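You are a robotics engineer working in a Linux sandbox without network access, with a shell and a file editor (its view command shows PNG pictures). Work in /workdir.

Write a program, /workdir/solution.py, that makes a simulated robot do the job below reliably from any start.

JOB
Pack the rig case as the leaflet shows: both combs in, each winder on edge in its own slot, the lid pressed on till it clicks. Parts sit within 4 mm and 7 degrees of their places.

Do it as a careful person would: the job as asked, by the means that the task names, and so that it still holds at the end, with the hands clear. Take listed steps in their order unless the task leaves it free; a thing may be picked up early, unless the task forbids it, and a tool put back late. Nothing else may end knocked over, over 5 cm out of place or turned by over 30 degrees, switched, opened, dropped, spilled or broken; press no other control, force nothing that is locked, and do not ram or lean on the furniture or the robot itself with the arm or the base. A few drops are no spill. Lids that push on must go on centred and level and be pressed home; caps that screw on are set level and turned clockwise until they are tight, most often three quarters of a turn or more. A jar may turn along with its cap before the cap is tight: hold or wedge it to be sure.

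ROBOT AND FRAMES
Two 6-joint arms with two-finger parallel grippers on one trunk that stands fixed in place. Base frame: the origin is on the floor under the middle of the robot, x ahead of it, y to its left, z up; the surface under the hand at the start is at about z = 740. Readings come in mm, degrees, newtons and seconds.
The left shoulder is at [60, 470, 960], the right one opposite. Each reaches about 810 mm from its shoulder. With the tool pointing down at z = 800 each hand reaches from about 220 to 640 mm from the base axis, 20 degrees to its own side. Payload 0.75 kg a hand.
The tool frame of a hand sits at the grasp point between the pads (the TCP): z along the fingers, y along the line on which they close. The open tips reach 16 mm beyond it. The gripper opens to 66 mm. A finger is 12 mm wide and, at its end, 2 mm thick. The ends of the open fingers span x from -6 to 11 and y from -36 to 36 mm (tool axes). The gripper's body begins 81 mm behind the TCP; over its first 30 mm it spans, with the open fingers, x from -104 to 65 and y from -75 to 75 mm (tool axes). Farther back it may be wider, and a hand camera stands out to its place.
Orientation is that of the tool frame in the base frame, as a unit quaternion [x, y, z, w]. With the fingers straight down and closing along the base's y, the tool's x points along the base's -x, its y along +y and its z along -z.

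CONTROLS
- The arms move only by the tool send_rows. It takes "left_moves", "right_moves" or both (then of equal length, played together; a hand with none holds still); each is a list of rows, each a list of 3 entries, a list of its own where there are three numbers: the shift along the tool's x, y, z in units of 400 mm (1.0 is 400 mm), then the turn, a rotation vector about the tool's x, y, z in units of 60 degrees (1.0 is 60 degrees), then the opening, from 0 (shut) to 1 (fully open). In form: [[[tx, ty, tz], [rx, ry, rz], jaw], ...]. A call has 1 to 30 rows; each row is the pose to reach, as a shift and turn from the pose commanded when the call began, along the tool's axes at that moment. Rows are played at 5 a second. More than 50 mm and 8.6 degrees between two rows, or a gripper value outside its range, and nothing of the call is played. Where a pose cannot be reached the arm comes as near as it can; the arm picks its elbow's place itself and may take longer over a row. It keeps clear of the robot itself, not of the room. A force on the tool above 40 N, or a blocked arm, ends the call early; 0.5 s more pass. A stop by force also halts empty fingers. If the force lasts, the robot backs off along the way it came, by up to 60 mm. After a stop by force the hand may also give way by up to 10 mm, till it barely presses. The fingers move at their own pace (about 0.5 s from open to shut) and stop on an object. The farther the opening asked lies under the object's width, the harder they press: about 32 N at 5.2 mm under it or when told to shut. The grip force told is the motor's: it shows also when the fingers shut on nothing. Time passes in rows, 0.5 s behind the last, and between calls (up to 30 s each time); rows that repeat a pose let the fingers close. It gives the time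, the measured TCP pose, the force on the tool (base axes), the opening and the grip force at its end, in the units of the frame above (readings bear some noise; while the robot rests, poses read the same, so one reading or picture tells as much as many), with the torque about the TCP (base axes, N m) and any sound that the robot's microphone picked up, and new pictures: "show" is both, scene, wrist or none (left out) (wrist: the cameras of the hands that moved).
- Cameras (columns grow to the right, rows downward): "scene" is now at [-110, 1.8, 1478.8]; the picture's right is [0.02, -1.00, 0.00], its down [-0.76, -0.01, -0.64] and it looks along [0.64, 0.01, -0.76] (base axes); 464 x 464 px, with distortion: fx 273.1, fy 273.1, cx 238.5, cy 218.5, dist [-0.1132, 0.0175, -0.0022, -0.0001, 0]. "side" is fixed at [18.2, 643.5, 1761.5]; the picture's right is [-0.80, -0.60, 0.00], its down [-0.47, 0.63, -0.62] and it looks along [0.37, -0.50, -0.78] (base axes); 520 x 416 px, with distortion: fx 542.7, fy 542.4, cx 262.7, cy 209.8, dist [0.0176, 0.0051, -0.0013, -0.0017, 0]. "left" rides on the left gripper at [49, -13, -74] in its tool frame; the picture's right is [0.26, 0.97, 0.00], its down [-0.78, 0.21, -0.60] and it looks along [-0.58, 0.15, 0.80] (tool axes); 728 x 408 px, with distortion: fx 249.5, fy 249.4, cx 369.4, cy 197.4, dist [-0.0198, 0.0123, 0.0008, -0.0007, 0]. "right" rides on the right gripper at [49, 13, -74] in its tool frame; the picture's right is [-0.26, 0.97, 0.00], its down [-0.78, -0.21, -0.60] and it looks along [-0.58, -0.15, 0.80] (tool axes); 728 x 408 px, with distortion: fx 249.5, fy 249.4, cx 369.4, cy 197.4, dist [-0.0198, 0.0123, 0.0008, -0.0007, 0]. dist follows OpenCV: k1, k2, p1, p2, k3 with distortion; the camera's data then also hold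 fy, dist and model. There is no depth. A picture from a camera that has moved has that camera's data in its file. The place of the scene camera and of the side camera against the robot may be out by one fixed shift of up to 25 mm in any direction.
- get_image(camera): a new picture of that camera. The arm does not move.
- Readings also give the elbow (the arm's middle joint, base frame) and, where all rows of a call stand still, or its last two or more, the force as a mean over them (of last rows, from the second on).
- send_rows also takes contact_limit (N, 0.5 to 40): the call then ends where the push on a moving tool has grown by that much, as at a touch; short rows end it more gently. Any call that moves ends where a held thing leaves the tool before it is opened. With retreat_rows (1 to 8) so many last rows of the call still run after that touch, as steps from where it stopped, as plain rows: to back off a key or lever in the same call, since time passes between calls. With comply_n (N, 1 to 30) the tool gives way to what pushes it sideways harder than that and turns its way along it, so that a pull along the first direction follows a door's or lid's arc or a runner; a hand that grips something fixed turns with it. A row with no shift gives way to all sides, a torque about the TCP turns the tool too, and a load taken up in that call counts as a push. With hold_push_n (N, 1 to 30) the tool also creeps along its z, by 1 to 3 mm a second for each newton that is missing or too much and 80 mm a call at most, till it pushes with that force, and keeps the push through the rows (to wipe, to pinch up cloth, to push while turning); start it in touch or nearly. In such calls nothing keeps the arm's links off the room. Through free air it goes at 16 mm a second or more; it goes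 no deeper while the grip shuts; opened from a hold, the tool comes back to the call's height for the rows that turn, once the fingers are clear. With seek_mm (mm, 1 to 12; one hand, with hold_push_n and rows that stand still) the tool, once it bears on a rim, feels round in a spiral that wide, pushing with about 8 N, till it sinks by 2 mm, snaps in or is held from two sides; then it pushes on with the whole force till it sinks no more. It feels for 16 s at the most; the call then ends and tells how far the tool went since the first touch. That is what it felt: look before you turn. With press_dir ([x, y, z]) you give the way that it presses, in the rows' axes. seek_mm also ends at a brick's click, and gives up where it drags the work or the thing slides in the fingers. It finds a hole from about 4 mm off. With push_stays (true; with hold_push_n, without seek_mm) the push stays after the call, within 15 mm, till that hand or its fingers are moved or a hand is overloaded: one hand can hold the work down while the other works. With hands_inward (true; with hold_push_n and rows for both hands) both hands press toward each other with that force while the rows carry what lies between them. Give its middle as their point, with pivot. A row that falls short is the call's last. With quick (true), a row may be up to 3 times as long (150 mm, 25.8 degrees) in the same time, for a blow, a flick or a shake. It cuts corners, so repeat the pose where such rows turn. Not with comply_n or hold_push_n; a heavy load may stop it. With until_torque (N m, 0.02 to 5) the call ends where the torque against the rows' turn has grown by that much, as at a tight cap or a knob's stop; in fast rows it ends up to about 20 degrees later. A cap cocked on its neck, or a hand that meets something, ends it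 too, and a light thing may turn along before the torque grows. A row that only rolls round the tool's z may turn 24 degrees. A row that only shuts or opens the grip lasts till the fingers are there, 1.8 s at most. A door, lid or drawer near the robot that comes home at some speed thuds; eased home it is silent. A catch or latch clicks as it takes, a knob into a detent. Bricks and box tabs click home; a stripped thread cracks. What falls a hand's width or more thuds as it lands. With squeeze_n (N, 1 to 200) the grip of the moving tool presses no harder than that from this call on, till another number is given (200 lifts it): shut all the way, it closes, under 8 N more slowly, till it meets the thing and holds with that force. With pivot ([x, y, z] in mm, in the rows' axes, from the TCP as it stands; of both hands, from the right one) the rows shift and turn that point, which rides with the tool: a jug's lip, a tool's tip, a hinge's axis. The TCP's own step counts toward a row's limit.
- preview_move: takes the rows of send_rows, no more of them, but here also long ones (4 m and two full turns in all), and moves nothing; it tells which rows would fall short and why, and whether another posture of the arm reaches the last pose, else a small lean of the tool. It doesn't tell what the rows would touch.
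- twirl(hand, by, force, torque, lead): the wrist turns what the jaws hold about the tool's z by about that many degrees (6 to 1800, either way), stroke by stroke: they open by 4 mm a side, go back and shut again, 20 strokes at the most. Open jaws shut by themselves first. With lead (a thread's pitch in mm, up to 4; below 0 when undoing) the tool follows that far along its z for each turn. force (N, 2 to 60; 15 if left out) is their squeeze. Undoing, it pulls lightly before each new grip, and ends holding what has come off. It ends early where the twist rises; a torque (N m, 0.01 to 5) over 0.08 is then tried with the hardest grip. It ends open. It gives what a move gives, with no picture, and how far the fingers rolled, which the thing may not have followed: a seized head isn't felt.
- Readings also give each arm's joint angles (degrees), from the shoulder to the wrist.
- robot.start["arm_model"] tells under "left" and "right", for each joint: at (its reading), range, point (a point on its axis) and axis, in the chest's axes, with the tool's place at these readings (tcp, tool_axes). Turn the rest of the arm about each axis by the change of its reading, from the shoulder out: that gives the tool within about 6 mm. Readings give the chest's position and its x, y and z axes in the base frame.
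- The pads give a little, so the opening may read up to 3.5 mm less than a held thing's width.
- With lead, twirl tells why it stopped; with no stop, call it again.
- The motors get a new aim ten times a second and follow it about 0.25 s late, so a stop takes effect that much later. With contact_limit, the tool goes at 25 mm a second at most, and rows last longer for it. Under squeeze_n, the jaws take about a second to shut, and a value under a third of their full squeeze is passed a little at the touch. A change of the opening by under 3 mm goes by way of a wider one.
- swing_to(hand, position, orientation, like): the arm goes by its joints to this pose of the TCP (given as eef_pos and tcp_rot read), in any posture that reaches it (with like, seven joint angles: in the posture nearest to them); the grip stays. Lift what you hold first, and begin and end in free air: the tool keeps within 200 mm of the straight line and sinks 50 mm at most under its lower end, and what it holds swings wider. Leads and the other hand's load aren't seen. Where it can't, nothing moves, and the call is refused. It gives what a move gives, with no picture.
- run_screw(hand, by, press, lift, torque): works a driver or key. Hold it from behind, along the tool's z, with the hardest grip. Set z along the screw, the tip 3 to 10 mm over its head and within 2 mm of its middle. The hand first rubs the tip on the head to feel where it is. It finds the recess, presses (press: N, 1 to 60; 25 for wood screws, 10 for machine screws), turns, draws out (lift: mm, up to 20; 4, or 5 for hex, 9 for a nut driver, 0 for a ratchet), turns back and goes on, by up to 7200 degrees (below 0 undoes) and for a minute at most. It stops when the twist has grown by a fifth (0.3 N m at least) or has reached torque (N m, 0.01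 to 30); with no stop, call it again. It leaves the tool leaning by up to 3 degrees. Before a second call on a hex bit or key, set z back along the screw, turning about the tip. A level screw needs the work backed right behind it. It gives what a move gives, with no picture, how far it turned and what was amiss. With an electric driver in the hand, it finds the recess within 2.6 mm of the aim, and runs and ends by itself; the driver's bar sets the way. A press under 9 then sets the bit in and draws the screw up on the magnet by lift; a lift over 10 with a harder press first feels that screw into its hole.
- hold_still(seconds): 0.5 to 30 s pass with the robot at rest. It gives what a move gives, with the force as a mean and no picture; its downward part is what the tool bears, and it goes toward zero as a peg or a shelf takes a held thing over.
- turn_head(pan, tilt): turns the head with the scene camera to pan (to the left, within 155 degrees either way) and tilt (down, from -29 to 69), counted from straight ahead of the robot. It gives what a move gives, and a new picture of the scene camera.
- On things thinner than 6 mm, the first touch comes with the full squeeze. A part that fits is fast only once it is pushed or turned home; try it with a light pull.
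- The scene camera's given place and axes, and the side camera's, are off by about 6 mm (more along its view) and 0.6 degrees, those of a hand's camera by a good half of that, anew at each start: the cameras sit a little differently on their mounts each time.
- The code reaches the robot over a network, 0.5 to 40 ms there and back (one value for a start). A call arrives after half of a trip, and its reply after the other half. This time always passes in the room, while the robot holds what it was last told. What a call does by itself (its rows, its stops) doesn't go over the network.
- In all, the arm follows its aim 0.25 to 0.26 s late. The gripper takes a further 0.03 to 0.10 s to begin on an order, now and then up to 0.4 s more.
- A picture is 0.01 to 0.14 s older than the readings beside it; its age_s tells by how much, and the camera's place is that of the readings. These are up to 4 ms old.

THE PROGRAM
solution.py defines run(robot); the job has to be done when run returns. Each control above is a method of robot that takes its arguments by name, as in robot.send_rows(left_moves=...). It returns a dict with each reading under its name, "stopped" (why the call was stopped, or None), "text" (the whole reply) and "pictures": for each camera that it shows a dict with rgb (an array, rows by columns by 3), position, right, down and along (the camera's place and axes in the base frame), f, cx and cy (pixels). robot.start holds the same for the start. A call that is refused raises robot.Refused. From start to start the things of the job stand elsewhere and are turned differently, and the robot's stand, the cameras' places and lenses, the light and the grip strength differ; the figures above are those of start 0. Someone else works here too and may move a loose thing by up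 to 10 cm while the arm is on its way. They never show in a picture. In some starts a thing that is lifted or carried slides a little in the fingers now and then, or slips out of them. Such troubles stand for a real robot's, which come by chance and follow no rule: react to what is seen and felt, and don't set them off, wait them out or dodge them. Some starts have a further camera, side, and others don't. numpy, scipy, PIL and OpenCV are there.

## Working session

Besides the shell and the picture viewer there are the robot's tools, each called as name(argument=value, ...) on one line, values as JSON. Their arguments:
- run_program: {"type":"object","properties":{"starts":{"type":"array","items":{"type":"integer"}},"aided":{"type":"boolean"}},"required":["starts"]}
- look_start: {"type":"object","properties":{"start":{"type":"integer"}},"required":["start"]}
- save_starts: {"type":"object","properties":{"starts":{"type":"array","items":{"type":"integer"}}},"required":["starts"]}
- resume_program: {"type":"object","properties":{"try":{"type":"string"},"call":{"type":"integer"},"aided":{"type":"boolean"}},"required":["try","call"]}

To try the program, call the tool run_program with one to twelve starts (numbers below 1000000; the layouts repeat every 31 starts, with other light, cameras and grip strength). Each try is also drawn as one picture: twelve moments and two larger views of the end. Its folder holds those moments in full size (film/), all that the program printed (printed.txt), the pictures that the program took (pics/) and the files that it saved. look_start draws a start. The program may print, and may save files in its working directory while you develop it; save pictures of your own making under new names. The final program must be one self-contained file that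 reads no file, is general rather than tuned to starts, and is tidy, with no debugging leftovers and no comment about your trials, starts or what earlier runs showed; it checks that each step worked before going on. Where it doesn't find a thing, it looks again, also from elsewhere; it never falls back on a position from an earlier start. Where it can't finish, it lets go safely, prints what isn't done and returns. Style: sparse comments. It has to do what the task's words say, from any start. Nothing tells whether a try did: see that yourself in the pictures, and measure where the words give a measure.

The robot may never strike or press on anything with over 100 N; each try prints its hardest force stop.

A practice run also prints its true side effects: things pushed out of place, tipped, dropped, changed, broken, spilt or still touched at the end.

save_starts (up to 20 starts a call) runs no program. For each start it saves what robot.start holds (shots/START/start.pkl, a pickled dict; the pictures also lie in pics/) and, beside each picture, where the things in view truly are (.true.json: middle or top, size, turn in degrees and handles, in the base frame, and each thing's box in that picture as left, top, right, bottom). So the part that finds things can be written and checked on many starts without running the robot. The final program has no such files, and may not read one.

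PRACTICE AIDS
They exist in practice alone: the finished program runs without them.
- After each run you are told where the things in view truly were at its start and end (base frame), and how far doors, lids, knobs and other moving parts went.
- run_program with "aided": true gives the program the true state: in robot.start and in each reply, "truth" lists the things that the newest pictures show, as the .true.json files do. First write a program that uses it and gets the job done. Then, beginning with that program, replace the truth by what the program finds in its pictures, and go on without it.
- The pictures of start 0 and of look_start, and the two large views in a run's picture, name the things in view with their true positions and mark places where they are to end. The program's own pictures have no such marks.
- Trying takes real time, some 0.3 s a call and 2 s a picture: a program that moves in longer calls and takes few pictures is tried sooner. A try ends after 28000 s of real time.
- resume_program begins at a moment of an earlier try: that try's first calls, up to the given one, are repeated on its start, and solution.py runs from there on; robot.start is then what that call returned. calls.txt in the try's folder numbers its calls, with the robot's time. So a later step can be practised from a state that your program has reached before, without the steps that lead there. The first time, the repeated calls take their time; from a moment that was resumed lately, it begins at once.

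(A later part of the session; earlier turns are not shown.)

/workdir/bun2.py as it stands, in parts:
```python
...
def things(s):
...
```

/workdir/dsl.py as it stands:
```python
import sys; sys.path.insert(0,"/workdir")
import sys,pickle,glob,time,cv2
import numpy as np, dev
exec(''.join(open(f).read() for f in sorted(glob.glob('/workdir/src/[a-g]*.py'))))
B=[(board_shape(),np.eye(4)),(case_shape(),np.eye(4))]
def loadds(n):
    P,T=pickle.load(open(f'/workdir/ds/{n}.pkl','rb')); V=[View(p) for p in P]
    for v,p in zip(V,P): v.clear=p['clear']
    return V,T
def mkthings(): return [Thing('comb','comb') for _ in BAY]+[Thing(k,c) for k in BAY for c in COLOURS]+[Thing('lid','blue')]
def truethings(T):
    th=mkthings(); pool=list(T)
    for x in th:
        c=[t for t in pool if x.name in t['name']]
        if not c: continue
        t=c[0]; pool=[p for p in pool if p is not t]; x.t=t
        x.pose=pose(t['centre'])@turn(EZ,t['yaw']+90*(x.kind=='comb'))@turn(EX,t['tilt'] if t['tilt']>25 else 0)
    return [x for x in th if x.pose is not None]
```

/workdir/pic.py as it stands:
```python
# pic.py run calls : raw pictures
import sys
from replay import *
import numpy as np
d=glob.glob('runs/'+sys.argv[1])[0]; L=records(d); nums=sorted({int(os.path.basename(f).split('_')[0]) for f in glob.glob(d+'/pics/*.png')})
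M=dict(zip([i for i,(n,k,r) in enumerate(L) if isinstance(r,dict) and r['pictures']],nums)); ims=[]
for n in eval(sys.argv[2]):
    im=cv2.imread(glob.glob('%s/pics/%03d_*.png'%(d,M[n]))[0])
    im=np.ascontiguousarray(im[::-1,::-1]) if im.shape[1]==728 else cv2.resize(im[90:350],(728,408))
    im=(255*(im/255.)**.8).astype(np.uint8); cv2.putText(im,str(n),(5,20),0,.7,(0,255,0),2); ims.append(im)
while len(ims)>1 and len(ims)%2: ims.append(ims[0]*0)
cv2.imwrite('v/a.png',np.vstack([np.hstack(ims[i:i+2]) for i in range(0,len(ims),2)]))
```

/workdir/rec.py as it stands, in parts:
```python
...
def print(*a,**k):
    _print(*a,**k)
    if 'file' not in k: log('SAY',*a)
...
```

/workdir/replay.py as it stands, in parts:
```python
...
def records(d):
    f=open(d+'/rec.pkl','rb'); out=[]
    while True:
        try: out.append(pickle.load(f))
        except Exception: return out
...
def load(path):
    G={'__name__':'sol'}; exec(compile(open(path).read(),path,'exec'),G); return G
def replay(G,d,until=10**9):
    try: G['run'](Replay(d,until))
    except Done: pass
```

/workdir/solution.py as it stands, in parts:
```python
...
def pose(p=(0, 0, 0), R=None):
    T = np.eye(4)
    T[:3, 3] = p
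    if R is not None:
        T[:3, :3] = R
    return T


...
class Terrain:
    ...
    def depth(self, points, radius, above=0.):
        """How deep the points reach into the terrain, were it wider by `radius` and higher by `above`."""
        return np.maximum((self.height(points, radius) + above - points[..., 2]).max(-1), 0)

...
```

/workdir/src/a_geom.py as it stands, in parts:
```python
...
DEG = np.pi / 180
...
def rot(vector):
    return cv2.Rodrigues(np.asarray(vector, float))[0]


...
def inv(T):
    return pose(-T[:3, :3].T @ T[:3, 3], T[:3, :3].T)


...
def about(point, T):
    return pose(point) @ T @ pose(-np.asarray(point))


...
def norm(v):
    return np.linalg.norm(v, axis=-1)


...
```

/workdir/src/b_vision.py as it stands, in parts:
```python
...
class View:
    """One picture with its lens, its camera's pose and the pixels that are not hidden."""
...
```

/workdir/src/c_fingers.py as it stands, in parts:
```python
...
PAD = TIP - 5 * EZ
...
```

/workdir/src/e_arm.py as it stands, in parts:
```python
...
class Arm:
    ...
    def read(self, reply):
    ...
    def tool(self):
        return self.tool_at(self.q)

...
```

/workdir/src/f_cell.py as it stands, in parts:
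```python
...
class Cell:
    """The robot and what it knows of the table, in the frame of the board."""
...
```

```bash
cd /workdir && export OMP_NUM_THREADS=1 && cat goodbad.py && cat replay.py && cat snap.py && cat rec.py && timeout 550 python3 goodbad.py 015_start6 "(480,482)" "short blue winder"
```

```text
# goodbad.py run calls kind: matched (green) / unmatched (red) edge points of the first follow of a thing
import sys
from replay import *
import numpy as np, dev
d=glob.glob('runs/'+sys.argv[1])[0]; want=eval(sys.argv[2]); G=load(d+'/solution.py'); V={}
def hook(kind,v,cell,x):
    if getattr(v,'n',None) in want and kind=='follow' and sys.argv[3] in x.name and v.n not in V:
        f=v.track(x.body,cell.bodies(x),G['spread'](.5,.5)); P=f.edges.points
        V[v.n]=dev.draw(v,[(P[f.good],(0,255,0)),(P[~f.good],(255,0,255))],2)[100:816,364:1092].copy()
        pickle.dump(dict(rgb=v.rgb.astype(np.uint8),clear=v.clear,pose=v.pose,focal=v.focal,centre=v.centre,dist=v.dist,things=[(t.name,t.pose,t.packed) for t in cell.things]),open('/tmp/v_%s_%d.pkl'%(sys.argv[1],v.n),'wb'))
G['HOOK']=hook
replay(G,d,max(want))
dev.grid([V[n] for n in want],2,'v/a.png')
import os,sys,pickle,glob
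os.environ['LOGF']=os.environ.get('LOGF','/tmp/replay.log')
import cv2
class Done(BaseException): pass
def records(d):
    f=open(d+'/rec.pkl','rb'); out=[]
    while True:
        try: out.append(pickle.load(f))
        except Exception: return out
def with_rgb(d,n,r):
    r=dict(r); r['pictures']={c:{**p,'rgb':cv2.imread('%s/pics/%03d_%s.png'%(d,n,c))[...,::-1]} for c,p in r['pictures'].items()}
    return r
class Replay:
    class Refused(Exception): pass
    def __init__(s,d,until=10**9):
        s.d=d; s.L=records(d)[:until+1]; s.n=0; s.start=with_rgb(d,0,s.L[0][2]); s.nums=sorted({int(os.path.basename(f).split('_')[0]) for f in glob.glob(d+'/pics/*.png')})[1:]
    def __getattr__(s,name):
        def call(**kw):
            s.n+=1
            if s.n>=len(s.L): raise Done()
            nm,k,r=s.L[s.n]
            if nm!=name or set(k)!=set(kw): print('DIVERGED at',s.n,nm,list(k),name,list(kw)); raise Done()
            if isinstance(r,str): raise s.Refused(r)
            return with_rgb(s.d,s.nums.pop(0),r) if r['pictures'] else r
        return call
def load(path):
    G={'__name__':'sol'}; exec(compile(open(path).read(),path,'exec'),G); return G
def replay(G,d,until=10**9):
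    try: G['run'](Replay(d,until))
    except Done: pass
# snap.py run call : pickles the cell's things and leaflet as they were at that call
import sys
from replay import *
d='runs/'+sys.argv[1]; G=load(d+'/solution.py'); C=[]
init=G['Cell'].__init__
def f(s,*a): init(s,*a); C.append(s)
G['Cell'].__init__=f
replay(G,d,int(sys.argv[2])); c=C[0]
pickle.dump(dict(leaflet=c.leaflet[1],things=[(t.pose,t.packed) for t in c.things],arms=[{k:v for k,v in a.__dict__.items() if k not in ('kin','load')} for a in c.arms]),open('/tmp/snap_%s_%s.pkl'%tuple(sys.argv[1:3]),'wb'))
print('leaflet',c.leaflet[1][:3,3].round(),G['heading'](c.leaflet[1][:3,0]))
for t in c.things:
    if not t.packed and t.pose is not None: print(t.name,t.pose[:3,3].round(1),t.pose[:3,0].round(2),t.pose[:3,2].round(2))


import os, pickle, time, traceback
_F=[None]
def log(*a):
    if _F[0] is None: _F[0]=open(os.environ.get('LOGF','log.txt'),'w')
    with np.printoptions(precision=1,suppress=True,linewidth=200):
        print('[%d %.0fs]'%(Rec.n,Rec.t),*[round(float(x),2) if isinstance(x,(float,np.floating)) else ' '.join(str(x).split()).replace('[ ','[') for x in a],file=_F[0],flush=True)
class Rec:
    n=0;t=0;truth=[];all={};origin=None
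    def __init__(s,robot):
        s.r=robot;s.start=robot.start;s.Refused=robot.Refused;s.f=None if type(robot).__name__=='Replay' else open('rec.pkl','wb');s.put('start',{},s.start)
    def put(s,name,kw,r):
        if isinstance(r,dict):
            Rec.t=r.get('t',Rec.t)
            if r.get('pictures'):
                Rec.truth=[t for t in r.get('truth',[]) if 'yaw' in t]
                for t in Rec.truth:
                    if t['name']=='case kit board' and Rec.origin is None: Rec.origin=np.array(t['centre'])+[25,0,2]
                    Rec.all[t['name']+(str(np.round(np.array(t['centre'])/20)) if 'comb' in t['name'] else '')]=t
            r={**r,'pictures':{c:{k:v for k,v in p.items() if k!='rgb'} for c,p in r.get('pictures',{}).items()}}
        if s.f: pickle.dump((name,kw,r),s.f);s.f.flush()
    def __getattr__(s,name):
        def call(**kw):
            Rec.n+=1
            try: r=getattr(s.r,name)(**kw)
            except s.Refused as e:
                s.put(name,kw,str(e)); log('REFUSED',name,e); raise
            s.put(name,kw,r)
            if r.get('stopped'): log('STOPPED',r['stopped'])
            for k in r:
                if not k.startswith(('left','right','chest','head')) and k not in ('stopped','text','t','truth','pictures','taken'): log('EXTRA',k,r[k])
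            return r
        return call
def true_near(thing):
    c=[t for t in Rec.truth if thing.name in t['name']]
    if not c or thing.pose is None or Rec.origin is None: return ''
    t=min(c,key=lambda t:norm(np.array(t['centre'])-Rec.origin-thing.pose[:3,3]))
    yaw=np.arctan2(thing.pose[1,0],thing.pose[0,0])/DEG-t['yaw']-90*(thing.kind=='comb')
    return 'est-true %s yaw %.1f tilt %.1f/%d'%(np.round(thing.pose[:3,3]+Rec.origin-t['centre'],1),(yaw+90)%180-90,np.arccos(np.clip(thing.pose[2,2],-1,1))/DEG,t['tilt'])
def tw(t): return np.r_[t[:3],t[3:]/DEG]
def note(tag,thing=None,goal=None): log('   ',tag,*(['off',tw(gap(goal,thing.pose))] if thing else []))
_print=print
def print(*a,**k):
    _print(*a,**k)
    if 'file' not in k: log('SAY',*a)
def _wrap(owner,name,after):
    f=getattr(owner,name) if not isinstance(owner,dict) else owner[name]
    def g(*a,**k):
        t=time.process_time(); r=f(*a,**k); _T[name]=_T.get(name,0)+time.process_time()-t; after(r,*a,**k); return r
    if isinstance(owner,dict): owner[name]=g
    else: setattr(owner,name,g)
_T={}
def _keep(r,v,*a,**k): v.last=r; v.fits=getattr(v,'fits',[])+[r]
_wrap(View,'locate',_keep); _wrap(View,'track',_keep)
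def _look(v,cell,arm,**k): v.n=Rec.n; log('  look',arm.name,'' if v.located else 'UNLOCATED','' if arm.calibrated else 'mount %.2f'%arm.mount_share,'n',v.last.matched,'share',v.last.share,'corr',tw(gap(v.last.motion@v.last.pose,v.last.pose)),'w',arm.width); HOOK('look',v,cell,arm)
_wrap(Cell,'look',_look)
def _follow(r,cell,v,thing,*a,**k): (thing.packed and norm(v.pose[:3,3]-thing.pose[:3,3])>150 and r) or log('    follow',thing.name,r,v.last.matched,v.last.share,'moved',tw(gap(inv(v.last.motion)@v.last.pose,v.last.pose)),true_near(thing)); HOOK('follow',v,cell,thing)
_wrap(Cell,'follow',_follow)
def _move(r,cell,arm,postures,*a,**k): norm(gap(arm.tool_at(postures[-1]),arm.tool)[:3])>7 and log('      move',arm.name,'err',tw(gap(arm.tool_at(postures[-1]),arm.tool)),'dq*10',(arm.q-postures[-1])/DEG*10,'q',np.round(arm.q/DEG))
_wrap(Cell,'move',_move)
def _plan(p,cell,thing,giver=None):
    U=turn(EX,-90*p.face)
    log('PLAN',thing.name,'at',thing.pose[:3,3],p.arm.name,p.purpose,'cost',p.cost,'face',p.face,'pad',apply(U@p.held,PAD),'pitch',np.arcsin((U@p.held)[2,0])/DEG,'skew',gap(U@p.held,U@p.grasp)[3:]/DEG,'goal',p.goal[:3,3],'lean',np.arccos(min(1,abs(p.goal[2,2])))/DEG)
_wrap(globals(),'plan_move',_plan)
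def HOOK(*a): pass
cv2.setNumThreads(1)
_run=run
def run(robot):
    try: _run(Rec(robot))
    except Exception:
        log(traceback.format_exc()); print('CRASH',traceback.format_exc()[-300:])
    log('cpu',time.process_time(),{k:round(v,1) for k,v in _T.items()})
```

View /workdir/v/a.png

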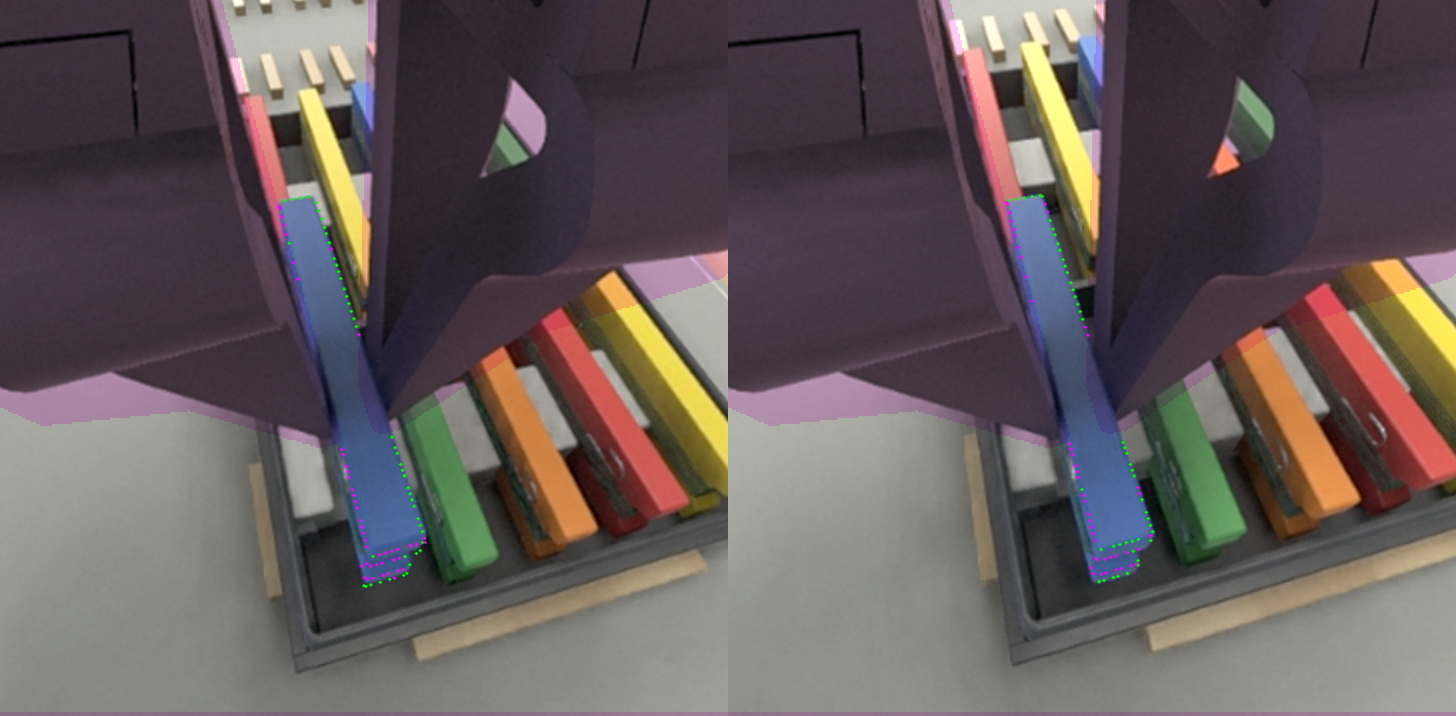

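```bash
cd /workdir && export OMP_NUM_THREADS=1 && sed -n '/^\[53[3-9] /p' runs/015_start6/log.txt | cut -c1-200; python3 - <<'E'
from replay import *
import numpy as np
L=records('runs/015_start6')
for n in range(503,546):
    nm,k,r=L[n]
    s='%d %s F%s'%(n,np.round(r['right_eef_pos']),np.round(r['right_ft_force']))
    if r['pictures']:
        for t in r['truth']:
            if 'short blue' in t['name'] or ('comb' in t['name'] and t['centre'][1]<r['right_eef_pos'][1]+60): s+=' | %s %s y%s t%s'%(t['name'][:10],t['centre'],t.get('yaw'),t.get('tilt'))
    print(s)
E
python3 pic.py 015_start6 "(520,534,538,540)"
```

```text
[534 815s] look right   n 278 share 0.58 corr [-0.2 0.3 0.1 -0. -0. 0. ] w 9.1
[534 815s] follow case True 263 0.72 moved [-0.2 -0.8 -0. 0. 0. 0.1] est-true [0.2 -0.4 -12. ] yaw -89.7 tilt 0.0/0
[534 815s] follow comb False 15 0.39 moved [0.2 -0.3 -0. 0. -0. 0. ] est-true [-0. 0.7 0.4] yaw 0.0 tilt 0.1/0
[534 815s] follow comb True 29 0.78 moved [-0.1 -0.7 -0. 0. -0. 0.1] est-true [0.1 -0.2 0.4] yaw -0.5 tilt 0.1/0
[534 815s] follow comb True 24 0.71 moved [-0. -0. -0. 0. -0. 0.] est-true [0.1 -0.3 0.4] yaw -0.5 tilt 0.1/0
[534 815s] follow short blue winder True 65 0.77 moved [0. -1.3 -0.2 0.1 -0. 0.3] est-true [-1.3 -4.2 7. ] yaw -1.1 tilt 177.6/13
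[534 815s]  p 3.1 f 10.4 w 3 off [-0.3 -4.5 12.3 2.3 0.6 0.4]
[535 817s] SAY short blue winder: does not go in
[538 821s] look right   n 306 share 0.87 corr [-0.3 -0.5 -0.3 -0. 0.1 -0.1] w 9.1
[539 823s]  aligned off [-0.3 -0.1 13.5 -0.3 0.2 0.2]
503 [ 455. -172.  797.] F[-1. -2.  3.]
504 [ 455. -172.  796.] F[-1. -3.  3.] | slotted co [508.0, -173.0, 764.0] y-90.0 t0 | short blue [456.0, -165.0, 781.0] y91.0 t14
505 [ 455. -172.  796.] F[8. 7. 8.]
506 [ 455. -176.  826.] F[-1.  0. -8.]
507 [ 455. -175.  826.] F[-1. -0. -7.] | slotted co [508.0, -173.0, 764.0] y-90.0 t0 | short blue [456.0, -170.0, 811.0] y92.0 t12
508 [ 456. -175.  810.] F[3. 2. 4.]
509 [ 456. -175.  810.] F[2. 1. 5.] | slotted co [508.0, -173.0, 764.0] y-90.0 t0 | short blue [457.0, -169.0, 795.0] y92.0 t12
510 [ 457. -175.  807.] F[2. 3. 5.]
511 [ 456. -176.  805.] F[2. 1. 7.]
512 [ 456. -175.  804.] F[ 0.  0. 10.]
513 [ 455. -176.  799.] F[-1.  2.  4.]
514 [ 455. -177.  796.] F[-13.  -8.   6.]
515 [ 456. -177.  794.] F[-14. -12.   7.]
516 [ 456. -177.  794.] F[-20. -16.  14.]
517 [ 456. -176.  794.] F[-18. -15.  12.]
518 [ 456. -176.  794.] F[-22. -18.  17.]
519 [ 457. -173.  794.] F[-14. -10.  17.]
520 [ 457. -173.  794.] F[-14. -10.  16.] | slotted co [508.0, -173.0, 765.0] y-90.0 t0 | short blue [457.0, -168.0, 780.0] y91.0 t14
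521 [ 457. -173.  794.] F[-10.  -6.  18.]
522 [ 457. -172.  794.] F[-18. -10.  11.]
523 [ 456. -172.  794.] F[-16.  -8.   8.]
524 [ 456. -172.  794.] F[-13.  -4.   6.]
525 [ 457. -172.  794.] F[ 4.  8. 15.]
526 [ 456. -173.  794.] F[-11.  -4.   6.]
527 [ 456. -173.  794.] F[-10.  -2.   5.] | slotted co [508.0, -173.0, 765.0] y-90.0 t0 | short blue [457.0, -168.0, 780.0] y92.0 t14
528 [ 456. -174.  794.] F[ 4.  9. 16.]
529 [ 456. -174.  794.] F[ 5. 13. 13.]
530 [ 456. -175.  794.] F[ 6. 14. 11.]
531 [ 456. -175.  794.] F[ 4. 13. 16.]
532 [ 456. -176.  794.] F[ 4. 14. 14.]
533 [ 456. -181.  794.] F[-8.  3.  9.]
534 [ 456. -182.  794.] F[-9.  2. 10.] | slotted co [508.0, -174.0, 764.0] y-89.0 t0 | short blue [457.0, -175.0, 779.0] y92.0 t13
535 [ 455. -179.  824.] F[ 0. -2. -8.]
536 [ 455. -178.  853.] F[-1. -1. -9.]
537 [ 377. -225.  826.] F[11.  8. -4.]
538 [ 377. -226.  826.] F[11.  8. -4.] | slotted co [470.0, -203.0, 778.0] y-90.0 t12 | short blue [378.0, -221.0, 811.0] y92.0 t10
539 [ 377. -226.  788.] F[2. 1. 6.]
540 [ 377. -226.  788.] F[3. 2. 7.] | slotted co [470.0, -203.0, 778.0] y-90.0 t12 | short blue [378.0, -221.0, 774.0] y92.0 t10
541 [ 377. -226.  788.] F[-1. -1. 10.]
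542 [ 377. -224.  785.] F[ 1.  4. 12.]
543 [ 376. -226.  780.] F[-1.  0.  4.]
544 [ 377. -225.  826.] F[-1. -0. -8.]
545 [ 377. -225.  827.] F[ 3.  3. -5.] | slotted co [473.0, -203.0, 778.0] y-89.0 t11 | short blue [378.0, -219.0, 767.0] y92.0 t0
```

View /workdir/v/a.png

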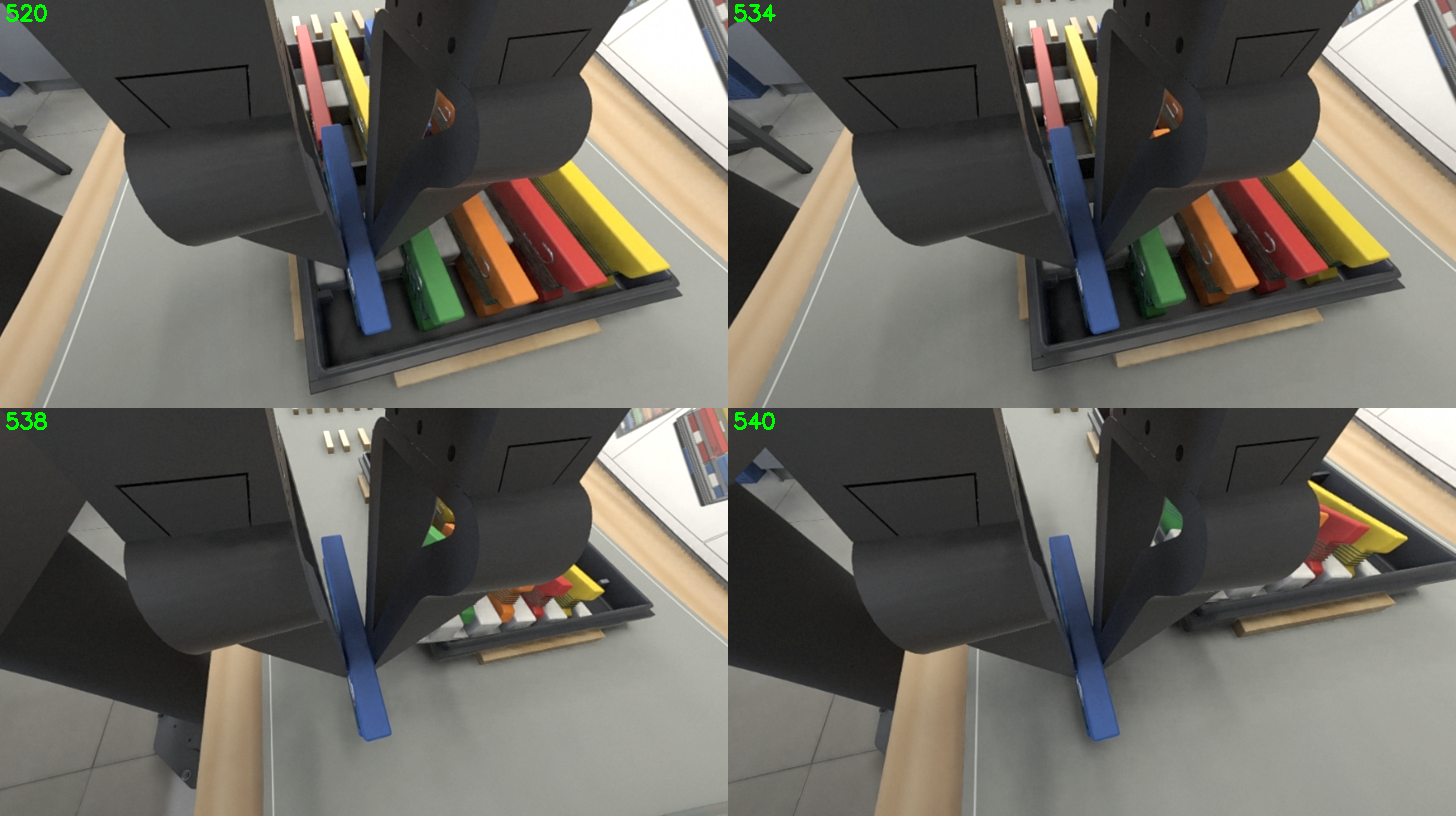

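```bash
cd /workdir && cat mkfol.py; cat tfol.py; cat tfol2.py; ls -la ds; ls runs | tr '\n' ' '; df -h /workdir /tmp | cat; cat src/a_geom.py src/c_fingers.py
```

```text
import sys,pickle
from replay import *
import numpy as np
out=[]
def pk(v): return dict(rgb=v.rgb.astype(np.uint8),f=v.focal[0],fy=v.focal[1],cx=v.centre[0],cy=v.centre[1],dist=v.dist,position=v.pose[:3,3],right=v.pose[:3,0],down=v.pose[:3,1],along=v.pose[:3,2],clear=v.clear)
for d in sys.argv[1:]:
    G=load(d+'/solution.py'); last=[None]
    def hook(kind,v,cell,x):
        if kind=='look': last[0]=(v,x)
        elif x in cell.things:
            v0,arm=last[0]
            out.append((d[5:],v0.n,pk(v0),cell.things.index(x),[q.pose for q in cell.things],arm.tool,arm.load is x,v.last.matched,v.last.share,[(t['name'],np.array(t['centre'])-G['Rec'].origin) for t in G['Rec'].truth]))
    G['HOOK']=hook; replay(G,d)
pickle.dump(out,open('ds/follow.pkl','wb'))
exec(open('/workdir/tf.py').read().split("if __name__")[0])
tr=View.track; FF=[]
def t2(v,*a,**k): FF.append(tr(v,*a,**k)); return FF[-1]
View.track=t2
class A: pass
for d,n,p,i,poses,tool,held,m,sh,truth in pickle.load(open('ds/follow.pkl','rb')):
    v=View(p); c=FC(); [v.hide(apply(tool,h)) for h in finger_hulls(29 if i<2 else 8.8)]; v.clear=v.clear if held else p['clear']
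    for t,P in zip(c.things,poses): t.pose=P
    x=c.things[i]; P=x.pose; FF.clear()
    if x.kind=='lid': continue
    sl=v.slide(x,P,c.bodies(x)) if x.winder else ([0],0)
    if held:
        a=A(); a.tool=tool; a.load=x; x.pose=nudged(P,twice(tool)@np.r_[2,0,-1,0,.04,0])
        try: c.follow_load(a,v); ok=True
        except Setback: ok=False
    else: ok=c.follow(v,x,spread(2,2))
    e=lambda T:min([T[:3,3]-q for nm,q in truth if x.name in nm] or [np.zeros(3)],key=norm).round(1)
    if held or not ok or sl[1]>4 or abs(sl[0][0])>1: print(d[-2:],n,x.name[:9],held,ok,'%d %.2f -> %d %.2f'%(m,sh,FF[-1].matched,FF[-1].share),e(P),e(x.pose),'rot %.1f'%apart(P,x.pose)[1],'slide',sl[0][0],sl[1])
exec(open('/workdir/tf.py').read().split("if __name")[0])
ims={}
for d,n,p,i,poses,tool,held,m,sh,truth in pickle.load(open('ds/follow.pkl','rb')):
    if d[-2:]+':%d'%n not in sys.argv[1:]: continue
    v=View(p); c=FC(); [v.hide(apply(tool,h)) for h in finger_hulls(29 if i<2 else 8.8)]; v.clear=v.clear if held else p['clear']
    for t,P in zip(c.things,poses): t.pose=P
    x=c.things[i]; f=v.track(x.body,c.bodies(x),spread(1,1)); e=f.edges
    ims[d,n]=dev.draw(v,[(e.points[f.good],(0,255,0)),(e.points[~f.good],(255,0,0))],2,.7)[:,480:1000]
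dev.grid(ims.values(),len(ims),'v/a.png')
total 405176
drwxr-xr-x  2 agent agent      4096 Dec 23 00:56 .
drwxr-xr-x 11 agent agent      4096 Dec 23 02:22 ..
-rw-r--r--  1 agent agent 155334680 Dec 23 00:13 follow.pkl
-rw-r--r--  1 agent agent  48751700 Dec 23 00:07 lid.pkl
-rw-r--r--  1 agent agent  13938867 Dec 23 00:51 r1.pkl
-rw-r--r--  1 agent agent  33818427 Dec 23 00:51 r12.pkl
-rw-r--r--  1 agent agent  11561593 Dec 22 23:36 r19.pkl
-rw-r--r--  1 agent agent  32956723 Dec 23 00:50 r20.pkl
-rw-r--r--  1 agent agent  11561593 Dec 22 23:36 r22.pkl
-rw-r--r--  1 agent agent  11561593 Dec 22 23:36 r30.pkl
-rw-r--r--  1 agent agent  11561593 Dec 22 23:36 r7.pkl
-rw-r--r--  1 agent agent  13938867 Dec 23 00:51 r9.pkl
-rw-r--r--  1 agent agent  21435280 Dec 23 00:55 rel1.pkl
-rw-r--r--  1 agent agent  19049249 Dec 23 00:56 rel9.pkl
-rw-r--r--  1 agent agent    863874 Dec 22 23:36 s0.pkl
-rw-r--r--  1 agent agent    863874 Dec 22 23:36 s1.pkl
-rw-r--r--  1 agent agent    863874 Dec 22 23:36 s10.pkl
-rw-r--r--  1 agent agent    863874 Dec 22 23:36 s11.pkl
-rw-r--r--  1 agent agent    863874 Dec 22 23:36 s12.pkl
-rw-r--r--  1 agent agent    863874 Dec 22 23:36 s13.pkl
-rw-r--r--  1 agent agent    863874 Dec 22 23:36 s14.pkl
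-rw-r--r--  1 agent agent    863874 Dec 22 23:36 s15.pkl
-rw-r--r--  1 agent agent    863874 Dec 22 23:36 s16.pkl
-rw-r--r--  1 agent agent    863874 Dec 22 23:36 s17.pkl
-rw-r--r--  1 agent agent    863874 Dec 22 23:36 s18.pkl
-rw-r--r--  1 agent agent    863874 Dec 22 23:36 s19.pkl
-rw-r--r--  1 agent agent    863874 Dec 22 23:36 s2.pkl
-rw-r--r--  1 agent agent    863874 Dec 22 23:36 s20.pkl
-rw-r--r--  1 agent agent    863874 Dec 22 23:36 s21.pkl
-rw-r--r--  1 agent agent    863874 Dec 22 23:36 s22.pkl
-rw-r--r--  1 agent agent    863874 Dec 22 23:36 s23.pkl
-rw-r--r--  1 agent agent    863874 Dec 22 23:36 s24.pkl
-rw-r--r--  1 agent agent    863874 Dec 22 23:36 s25.pkl
-rw-r--r--  1 agent agent    863874 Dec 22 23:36 s26.pkl
-rw-r--r--  1 agent agent    863874 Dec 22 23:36 s27.pkl
-rw-r--r--  1 agent agent    863874 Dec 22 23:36 s28.pkl
-rw-r--r--  1 agent agent    863874 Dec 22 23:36 s29.pkl
-rw-r--r--  1 agent agent    863874 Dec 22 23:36 s3.pkl
-rw-r--r--  1 agent agent    863874 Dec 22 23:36 s30.pkl
-rw-r--r--  1 agent agent    863874 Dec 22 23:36 s31.pkl
-rw-r--r--  1 agent agent    863874 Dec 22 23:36 s32.pkl
-rw-r--r--  1 agent agent    863874 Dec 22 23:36 s33.pkl
-rw-r--r--  1 agent agent    863874 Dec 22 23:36 s4.pkl
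-rw-r--r--  1 agent agent    863874 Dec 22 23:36 s5.pkl
-rw-r--r--  1 agent agent    863874 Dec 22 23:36 s6.pkl
-rw-r--r--  1 agent agent    863874 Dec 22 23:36 s7.pkl
-rw-r--r--  1 agent agent    863747 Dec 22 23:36 s8.pkl
-rw-r--r--  1 agent agent    863874 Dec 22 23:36 s9.pkl
002_start1 004_start1 005_start5 006_start0 006_start16 006_start29 007_start0 007_start16 008_start19 008_start7 009_start22 009_start30 009_start7 010_start7 011_start1 011_start12 011_start20 011_start9 012_start12 012_start16 012_start18 012_start20 012_start25 012_start29 013_start18 014_start18 014_start2 014_start23 014_start24 014_start26 014_start27 014_start28 014_start3 015_start0 015_start1 015_start10 015_start11 015_start33 015_start34 015_start4 015_start5 015_start6 015_start7 015_start8 015_start9 Filesystem      Size  Used Avail Use% Mounted on
/dev/vda        252G  4.1G   78G   5% /
/dev/vda        252G  4.1G   78G   5% /
import collections
import contextlib
import copy
import itertools

import cv2
import numpy as np
from scipy import ndimage, optimize
from scipy.spatial.transform import Rotation

DEG = np.pi / 180
EX, EY, EZ = np.eye(3)
SIDES = (-1, 1)


# ---------------------------------------------------------------- geometry

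def rot(vector):
    return cv2.Rodrigues(np.asarray(vector, float))[0]


def rotvec(R):
    return Rotation.from_matrix(R[:3, :3]).as_rotvec()


def pose(p=(0, 0, 0), R=None):
    T = np.eye(4)
    T[:3, 3] = p
    if R is not None:
        T[:3, :3] = R
    return T


def turn(axis, degrees):
    return pose(R=rot(np.asarray(axis) * degrees * DEG))


def inv(T):
    return pose(-T[:3, :3].T @ T[:3, 3], T[:3, :3].T)


def apply(T, points):
    if T.ndim > 2:
        return points @ np.swapaxes(T[..., :3, :3], -1, -2) + T[..., None, :3, 3]
    return np.asarray(points) @ T[:3, :3].T + T[:3, 3]


def shifted(T, offset):
    return pose(offset) @ T


def about(point, T):
    return pose(point) @ T @ pose(-np.asarray(point))


def nudged(T, twist):
    """T shifted by twist[:3] and turned about its own origin by twist[3:], in outer axes."""
    return pose(T[:3, 3] + twist[:3], rot(twist[3:]) @ T[:3, :3])


def gap(A, B):
    """The twist that nudges A onto B."""
    return np.r_[B[:3, 3] - A[:3, 3], rotvec(B[:3, :3] @ A[:3, :3].T)]


def norm(v):
    return np.linalg.norm(v, axis=-1)


def unit(v):
    return v / np.maximum(norm(v), 1e-9)[..., None]


def apart(A, B):
    """The distance in mm and the angle in degrees between two poses."""
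    twist = gap(A, B)
    return norm(twist[:3]), norm(twist[3:]) / DEG


def heading(direction):
    return np.arctan2(direction[1], direction[0]) / DEG


def cheapest(options):
    return min(options, key=lambda option: option[0])


def lattice(lo, hi, step=np.inf):
    """Points that fill a box, no farther apart than `step`; by default just its corners."""
    counts = np.maximum(np.ceil((np.asarray(hi) - lo) / step), 1).astype(int) + 1
    return np.stack(np.meshgrid(*map(np.linspace, lo, hi, counts), indexing='ij'), -1).reshape(-1, len(lo))


def disc(radius):
    return cv2.getStructuringElement(cv2.MORPH_ELLIPSE, (2 * radius + 1,) * 2)


def lever(offset):
    """Maps a twist about one point to the same motion about a point `offset` away."""
    M = np.eye(6)
    M[:3, 3:] = np.cross(np.eye(3), offset).T
    return M


def twice(T):
    return np.kron(np.eye(2), T[:3, :3])


def spread(mm, degrees, T=np.eye(3)):
    """A twist covariance from deviations along and about the axes of T."""
    deviations = np.r_[np.broadcast_to(mm, 3), np.broadcast_to(degrees, 3) * DEG]
    return twice(T) @ np.diag(deviations ** 2) @ twice(T).T


class Kinematics:
    """A turret, shoulder and elbow with a spherical wrist; the turret angle counts to the left."""

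    JOINTS = [0, 1, 3, 4, 5, 6]

    def __init__(self, model, chest):
        points = np.array(model['point'], float) + chest
        self.sign = np.ones(6)
        self.sign[[0, 3, 5]] = np.sign(model['axis'][0][2])
        self.limits = np.sort(np.array(model['range'])[self.JOINTS] * self.sign[:, None]) * DEG
        self.shoulder = points[1]
        upper = points[3] - points[1]
        self.upper, self.fore = norm(upper), norm(points[5] - points[3])
        self.hand = norm(np.array(model['tcp']) + chest - points[5])
        outward = upper @ turn(EZ, model['at'][0] * self.sign[0])[:3, 0]
        self.bend = np.arctan2(outward, upper[2]) - model['at'][1] * DEG

    def angles(self, reading):
        return np.array(reading)[self.JOINTS] * self.sign * DEG

    def chain(self, q):
        """The tool's pose, with a point on each joint's axis and the axes."""
        R0 = rot(EZ * q[0])
        elbow = self.shoulder + R0 @ rot(EY * (q[1] + self.bend)) @ EZ * self.upper
        R2 = R0 @ rot(EY * (q[1] + q[2]))
        wrist = elbow + R2[:, 2] * self.fore
        R3 = R2 @ rot(EZ * q[3])
        R = R3 @ rot(EY * q[4]) @ rot(EZ * q[5])
        points = np.array([self.shoulder, self.shoulder, elbow, wrist, wrist, wrist])
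        axes = np.array([EZ, R0[:, 1], R0[:, 1], R2[:, 2], R3[:, 1], R[:, 2]])
        return pose(wrist + R[:, 2] * self.hand, R), points, axes

    def forward(self, q):
        return self.chain(q)[0]

    def jacobian(self, q):
        T, points, axes = self.chain(q)
        return np.vstack([np.cross(axes, T[:3, 3] - points).T, axes.T])

    def inverse(self, T):
        """Joint angles for a pose or a stack of poses; NaN where the arm is too short."""
        R = T[..., :3, :3]
        w = T[..., :3, 3] - R[..., 2] * self.hand - self.shoulder
        a, b, d = self.upper, self.fore, norm(w)
        with np.errstate(invalid='ignore'):
            q0 = np.arctan2(w[..., 1], w[..., 0])
            slope = np.arccos(w[..., 2] / d)
            q1 = slope - np.arccos((a * a + d * d - b * b) / (2 * a * d)) - self.bend
            q12 = slope + np.arccos((b * b + d * d - a * a) / (2 * b * d))
        c0, s0, c, s = np.cos(q0), np.sin(q0), np.cos(q12), np.sin(q12)
        rows = [[c0 * c, s0 * c, -s], [-s0, c0, 0 * c], [c0 * s, s0 * s, c]]
        W = np.moveaxis(np.array(rows), (0, 1), (-2, -1)) @ R
        q3 = np.arctan2(W[..., 1, 2], W[..., 0, 2])
        q4 = np.arccos(np.clip(W[..., 2, 2], -1, 1))
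        q5 = np.arctan2(W[..., 2, 1], -W[..., 2, 0])
        return np.stack([q0, q1, q12 - q1, q3, q4, q5], -1)


# ---------------------------------------------------------------- the gripper

TIP = np.array([3., 0, 15.6])
PAD = TIP - 5 * EZ
WIDE = 66.
DOWN = turn(EY, 180)
HOUSINGS = [((-38, 38), (-75, 75), (-110, -81)), ((-34, 34), (-34, 34), (-235, -110)),
            ((-110, -34), (-24, 24), (-155, -108)), ((38, 57), (-24, 24), (-90, -69)),
            ((57, 66), (-24, 24), (-92, -81))]


def finger_edges(width):
    """The outline of both fingers as their own camera sees it, in the tool's frame."""
    points, along, change = [], [], []
    back, front = np.array([-1.75, width / 2 - .06, 15.55]), np.array([7.86, width / 2 - .06, 15.5])
    inner, outer, thick = np.array([-.356, .098, -1]), np.array([.206, .421, -1]), 2.7 * EY
    for side in SIDES:
        for a, b, n in ((back + 55 * inner, back + 3 * inner, 30),
                        (.85 * back + .15 * front, .15 * back + .85 * front, 8),
                        (front + thick + 2 * outer, front + thick + 26 * outer, 20)):
            points.append(np.linspace(a, b, n) * [1, side, 1])
            along.append(np.tile(unit(b - a) * [1, side, 1], (n, 1)))
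            change.append(np.tile(side * EX, (n, 1)))
    return Edges(np.vstack(points), np.vstack(along), np.vstack(change))


def finger_hulls(width):
    """Convex pieces that cover the fingers; each row is a level z with its x and y spans."""
    blade = [(15.8, -2, 8.2, 0, 2.9), (-55, -27, 23, 6.8, 32.5)]
    knuckle = [(-22, 0, 16, 4, 18), (-42, 0, 26, 6, 26), (-55, 0, 27, 7.5, 29), (-80, -29, 22, 8.6, 34)]
    return [np.array([(x, side * (width / 2 + y), z) for z, *s in piece for x in s[:2] for y in s[2:]])
            for piece in (blade, knuckle) for side in SIDES]


def finger_points(width):
    shares = np.array([0, .07, .14, .22, .32, .45, .6, .8, 1])[:, None, None]
    return np.vstack([(hull[:4] + shares * (hull[4:] - hull[:4])).reshape(-1, 3) for hull in finger_hulls(width)[:2]])


HOUSING_POINTS = np.vstack([lattice(*np.transpose(spans), (25, 25, 200)) for spans in HOUSINGS])
HAND_CORNERS = np.vstack([lattice(*np.transpose(spans)) for spans in HOUSINGS])


def hand_distance(points, width):
    """How far sets of points in the tool's frame keep from the hand; the housings count as 10 mm larger."""
    fingers = finger_points(width).reshape(2, -1, 4, 3)
    slices = np.concatenate([fingers[:, :-1:2], fingers[:, 2::2]], 2).reshape(-1, 8, 3)
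    lo = np.vstack([slices.min(1), np.array(HOUSINGS)[..., 0] - 10])
    hi = np.vstack([slices.max(1), np.array(HOUSINGS)[..., 1] + 10])
    return np.min([norm(points - np.clip(points, a, b)) for a, b in zip(lo, hi)], (0, -1))
```

```bash
cd /workdir && export OMP_NUM_THREADS=1 && cat > mkheld.py <<'E'
# mkheld.py runs... : pickles every follow / follow_load / confirm with its inputs
import sys,pickle
from replay import *
import numpy as np
def pk(v): return dict(png=cv2.imencode('.png',v.rgb.astype(np.uint8))[1],f=v.focal[0],fy=v.focal[1],cx=v.centre[0],cy=v.centre[1],dist=v.dist,position=v.pose[:3,3].copy(),right=v.pose[:3,0].copy(),down=v.pose[:3,1].copy(),along=v.pose[:3,2].copy(),clear=cv2.imencode('.png',v.clear)[1])
for d in sys.argv[1:]:
    out=[]; G=load(d+'/solution.py'); C=G['Cell']; depth=[0]; pics={}
    def rec(kind,cell,v,x,extra):
        if v.n not in pics: pics[v.n]=pk(v)
        tr=[(np.array(t['centre'])-G['Rec'].origin,t['yaw'],t['tilt']) for t in G['Rec'].truth if x.name in t['name']]
        return dict(run=d[5:],n=v.n,kind=kind,pic=pics[v.n],i=cell.things.index(x),case=cell.case.pose,things=[(q.pose,q.packed,q.seat) for q in cell.things],truth=tr,**extra)
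    fl,fo,co=C.follow_load,C.follow,C.confirm
    def follow_load(cell,arm,v,rivals=()):
        e=rec('load',cell,v,arm.load,dict(tool=arm.tool,rivals=rivals,width=arm.width)); out.append(e); depth[0]=1; e['after']=None
        try: fl(cell,arm,v,*([rivals] if len(rivals) else [])); e['after']=arm.load.pose
        finally: depth[0]=0
    def follow(cell,v,x,cov,*a,**k):
        if depth[0] or x is cell.case or x.packed: return fo(cell,v,x,cov,*a,**k)
        e=rec('free',cell,v,x,dict(cov=cov,args=a)); out.append(e); r=fo(cell,v,x,cov,*a,**k); e['after']=x.pose if r else None; return r
    def confirm(cell,v,x):
        e=rec('confirm',cell,v,x,{}); out.append(e); r=co(cell,v,x); e['after']=x.pose if r else None; return r
    C.follow_load,C.follow,C.confirm=follow_load,follow,confirm
    replay(G,d)
    pickle.dump(out,open('ds/h_%s.pkl'%d[5:],'wb')); print(d,len(out),flush=True)
E
(LOGF=/tmp/r1.log python3 mkheld.py runs/015_start{6,0,1,10,11,33} runs/014_start{18,23,24} > /tmp/o1 2>&1 &) ; LOGF=/tmp/r2.log timeout 570 python3 mkheld.py runs/015_start{34,4,5,7,8,9} runs/014_start{26,27,28} 2>&1 | tail -20; cat /tmp/o1; tail -1 runs/015_start0/log.txt
```

```text
The case is packed and its lid has clicked.
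runs/015_start34 108
The case is packed and its lid has clicked.
runs/015_start4 111
The case is packed and its lid has clicked.
runs/015_start5 105
The case is packed and its lid has clicked.
runs/015_start7 97
The case is packed and its lid has clicked.
runs/015_start8 93
The case is packed and its lid has clicked.
runs/015_start9 112
The case is packed and its lid has clicked.
runs/014_start26 121
short red winder: the fingers missed it
The case is packed and its lid has clicked.
runs/014_start27 153
short orange winder: not seen in the hand
The case is packed and its lid has clicked.
runs/014_start28 136
short blue winder: does not go in
comb: does not go in
comb: does not go in
comb: does not go in
comb: does not sit right
comb: does not sit right
comb: does not sit right
comb: does not sit right
Stopped: gave up on the comb. Not in place: comb, short red winder, short orange winder, short yellow winder, short green winder, short blue winder, lid. The lid is not pressed home.
runs/015_start6 292
The case is packed and its lid has clicked.
runs/015_start0 119
The case is packed and its lid has clicked.
runs/015_start1 99
The case is packed and its lid has clicked.
runs/015_start10 110
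[573 848s] cpu 51.05 {'locate': 3.2, 'track': 12.6, 'move': 1.3, 'look': 6.6, 'plan_move': 12.9, 'follow': 7.1}
```

```bash
cd /workdir && export OMP_NUM_THREADS=1 && head -30 tf.py; cat > th.py <<'E'
# th.py kind part(0/1) [perturb]: follow tests on recorded pictures with the current src
import glob,sys,pickle,os
exec(''.join(open(f).read() for f in sorted(glob.glob(os.environ.get('SRC','/workdir/src')+'/*.py'))))
cv2.setNumThreads(1)
def note(*a): pass
class FC(Cell):
    def __init__(s):
        class R: start=pickle.load(open('/workdir/shots/0/start.pkl','rb'))
        Cell.__init__(s,R)
CELL=FC()
def setup(e):
    c=CELL; p=dict(e['pic']); p['rgb']=cv2.imdecode(p['png'],1); v=View(p); v.clear=cv2.imdecode(p['clear'],0)
    c.case.pose=e['case']
    for t,(P,pk,seat) in zip(c.things,e['things']):
        t.pose,t.packed,t.seat=P,pk,seat; t.base=c.combs[t.kind=='short'] if t.winder else c.case
    for a in c.arms: a.load=None
    return c,v,c.things[e['i']]
def err(e,T,x):
    if T is None or not e['truth']: return None
    q,yaw,tilt=min(e['truth'],key=lambda t:norm(t[0]-T[:3,3]))
    d=T[:3,3]-q
    te=np.arccos(min(1,abs(T[2,2])))/DEG
    return np.r_[d,te-min(tilt,180-tilt)]
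class A: pass
def one(e,pert=None):
    c,v,x=setup(e)
    if e['kind']=='load':
        a=A(); a.tool=e['tool']; a.load=x; a.width=e['width']; c.arms[0].load=x
        if pert is not None: x.pose=a.tool@about(PAD,pose(pert[:3],rot(pert[3:])))@inv(a.tool)@x.pose
        a.grip=inv(a.tool)@x.pose
        try: c.follow_load(a,v,e['rivals']); return x.pose,x
        except Setback: return None,x
    if e['kind']=='free': return (x.pose if c.follow(v,x,e['cov'],*e['args']) else None),x
    return (x.pose if c.confirm(v,x) else None),x
def load_all(part=None):
    F=sorted(glob.glob('/workdir/ds/h_*.pkl'))
    for f in (F if part is None else F[part::2]):
        for e in pickle.load(open(f,'rb')):
            if e['run']=='015_start6' and e['n']>482: continue
            yield e
def job(a):
    kind,part,pert,sel=a; R=[]; rnd=np.random.default_rng(part)
    for k,e in enumerate(load_all(part)):
        if e['kind']!=kind or not (sel=='all' or (2<=e['i']<12)==(sel=='w')): continue
        p=None
        if pert:
            p=rnd.uniform(-1,1,6)*[pert,0,pert*.7,0,pert*1.6*DEG,0]
            if k%2: continue
        T,x=one(e,p); R.append((e['run'],e['n'],x.name,err(e,e['after'],x),err(e,T,x)))
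    return R
if __name__=='__main__':
    import multiprocessing as mp
    pert=float(sys.argv[3]) if len(sys.argv)>3 else 0
    R=sum(mp.Pool(2).map(job,[(sys.argv[1],k,pert,sys.argv[2]) for k in (0,1)]),[])
    np.set_printoptions(precision=2,suppress=True,linewidth=160)
    for grp in ('winder','comb','lid'):
        S=[r for r in R if grp in r[2]]
        if not S: continue
        for nm,k in (('old',3),('new',4)):
            E=np.array([r[k] for r in S if r[k] is not None]); E=E-np.median(E,0)*[0,0,grp=='lid',0]
            print(grp,nm,'n',len(S),'lost',len(S)-len(E),'mean',E.mean(0),'rms',np.sqrt((E**2).mean(0)),'>2.5mm',(norm(E[:,:3])>2.5).sum(),'>4mm',(norm(E[:,:3])>4).sum(),'>4deg',(abs(E[:,3])>4).sum())
    bad=[r for r in R if 'lid' not in r[2] and (r[4] is None and r[3] is not None or r[4] is not None and (norm(r[4][:3])>3 or abs(r[4][3])>5))]
    for r in bad[:int(os.environ.get('N',12))]: print(r[0],r[1],r[2][:12],None if r[3] is None else r[3].round(1),None if r[4] is None else r[4].round(1))
E
sleep 200; cat /tmp/o1 | tail -3; pgrep -f mkheld
```

```text
exec(open('/workdir/dsl.py').read())
import os
S=[]
def note(s): S.append(s.split()[-1])
class FC(Cell):
    def __init__(s):
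        s.board,s.case=B[0],Thing('case','case'); s.case.pose=np.eye(4); s.things=mkthings(); s.lid=s.things[-1]; s.arms=[]
    def inspect(s,p,*a): raise Setback()
def err(x,T):
    t=x.t; yaw=np.arctan2(T[1,0],T[0,0])/DEG-t['yaw']-90*(x.kind=='comb'); tilt=np.arccos(np.clip(abs(T[2,2]) if x.winder else T[2,2],-1,1))/DEG
    return norm(T[:3,3]-t['centre']),abs((yaw+90)%180-90),abs(tilt-min(t['tilt'],180-t['tilt']))
ORD={'long': ['red', 'yellow', 'blue', 'orange', 'green'], 'short': ['blue', 'green', 'orange', 'red', 'yellow']}
if __name__=='__main__':
  for n in sys.argv[1:]:
    V,T=loadds(n); V=V[:int(os.environ.get('NV',12))]; V[0].reach,V[0].spacing=2000,1.7; th=truethings(T); t0=time.time(); C=[Chart(v) for v in V]; c=FC()
    try: find_leaflet(c,C[0]); P=c.leaflet[1]; o=0; print('==',n,P[:3,3].round(),(rotvec(c.leaflet[1])[2]/DEG).round(),o and o==ORD,end='\n' if n[0]=='r' else ' ')
    except Setback as e: print('==',n,e)
    if n[0]=='s': continue
    for x in sorted(c.things,key=lambda t:-t.half[0]):
        S.clear(); search(c,C,x)
        print('  %s %s %s;'%(x.name.replace(' winder',''),S[:2],x.pose is not None and '%.1f %.1f %.1f'%min(err(y,x.pose) for y in th if y.name==x.name)),end='')
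    print('%.1fs'%(time.time()-t0))
lid: slipped out of the fingers
The case is packed and its lid has clicked.
runs/014_start23 147
6262
```

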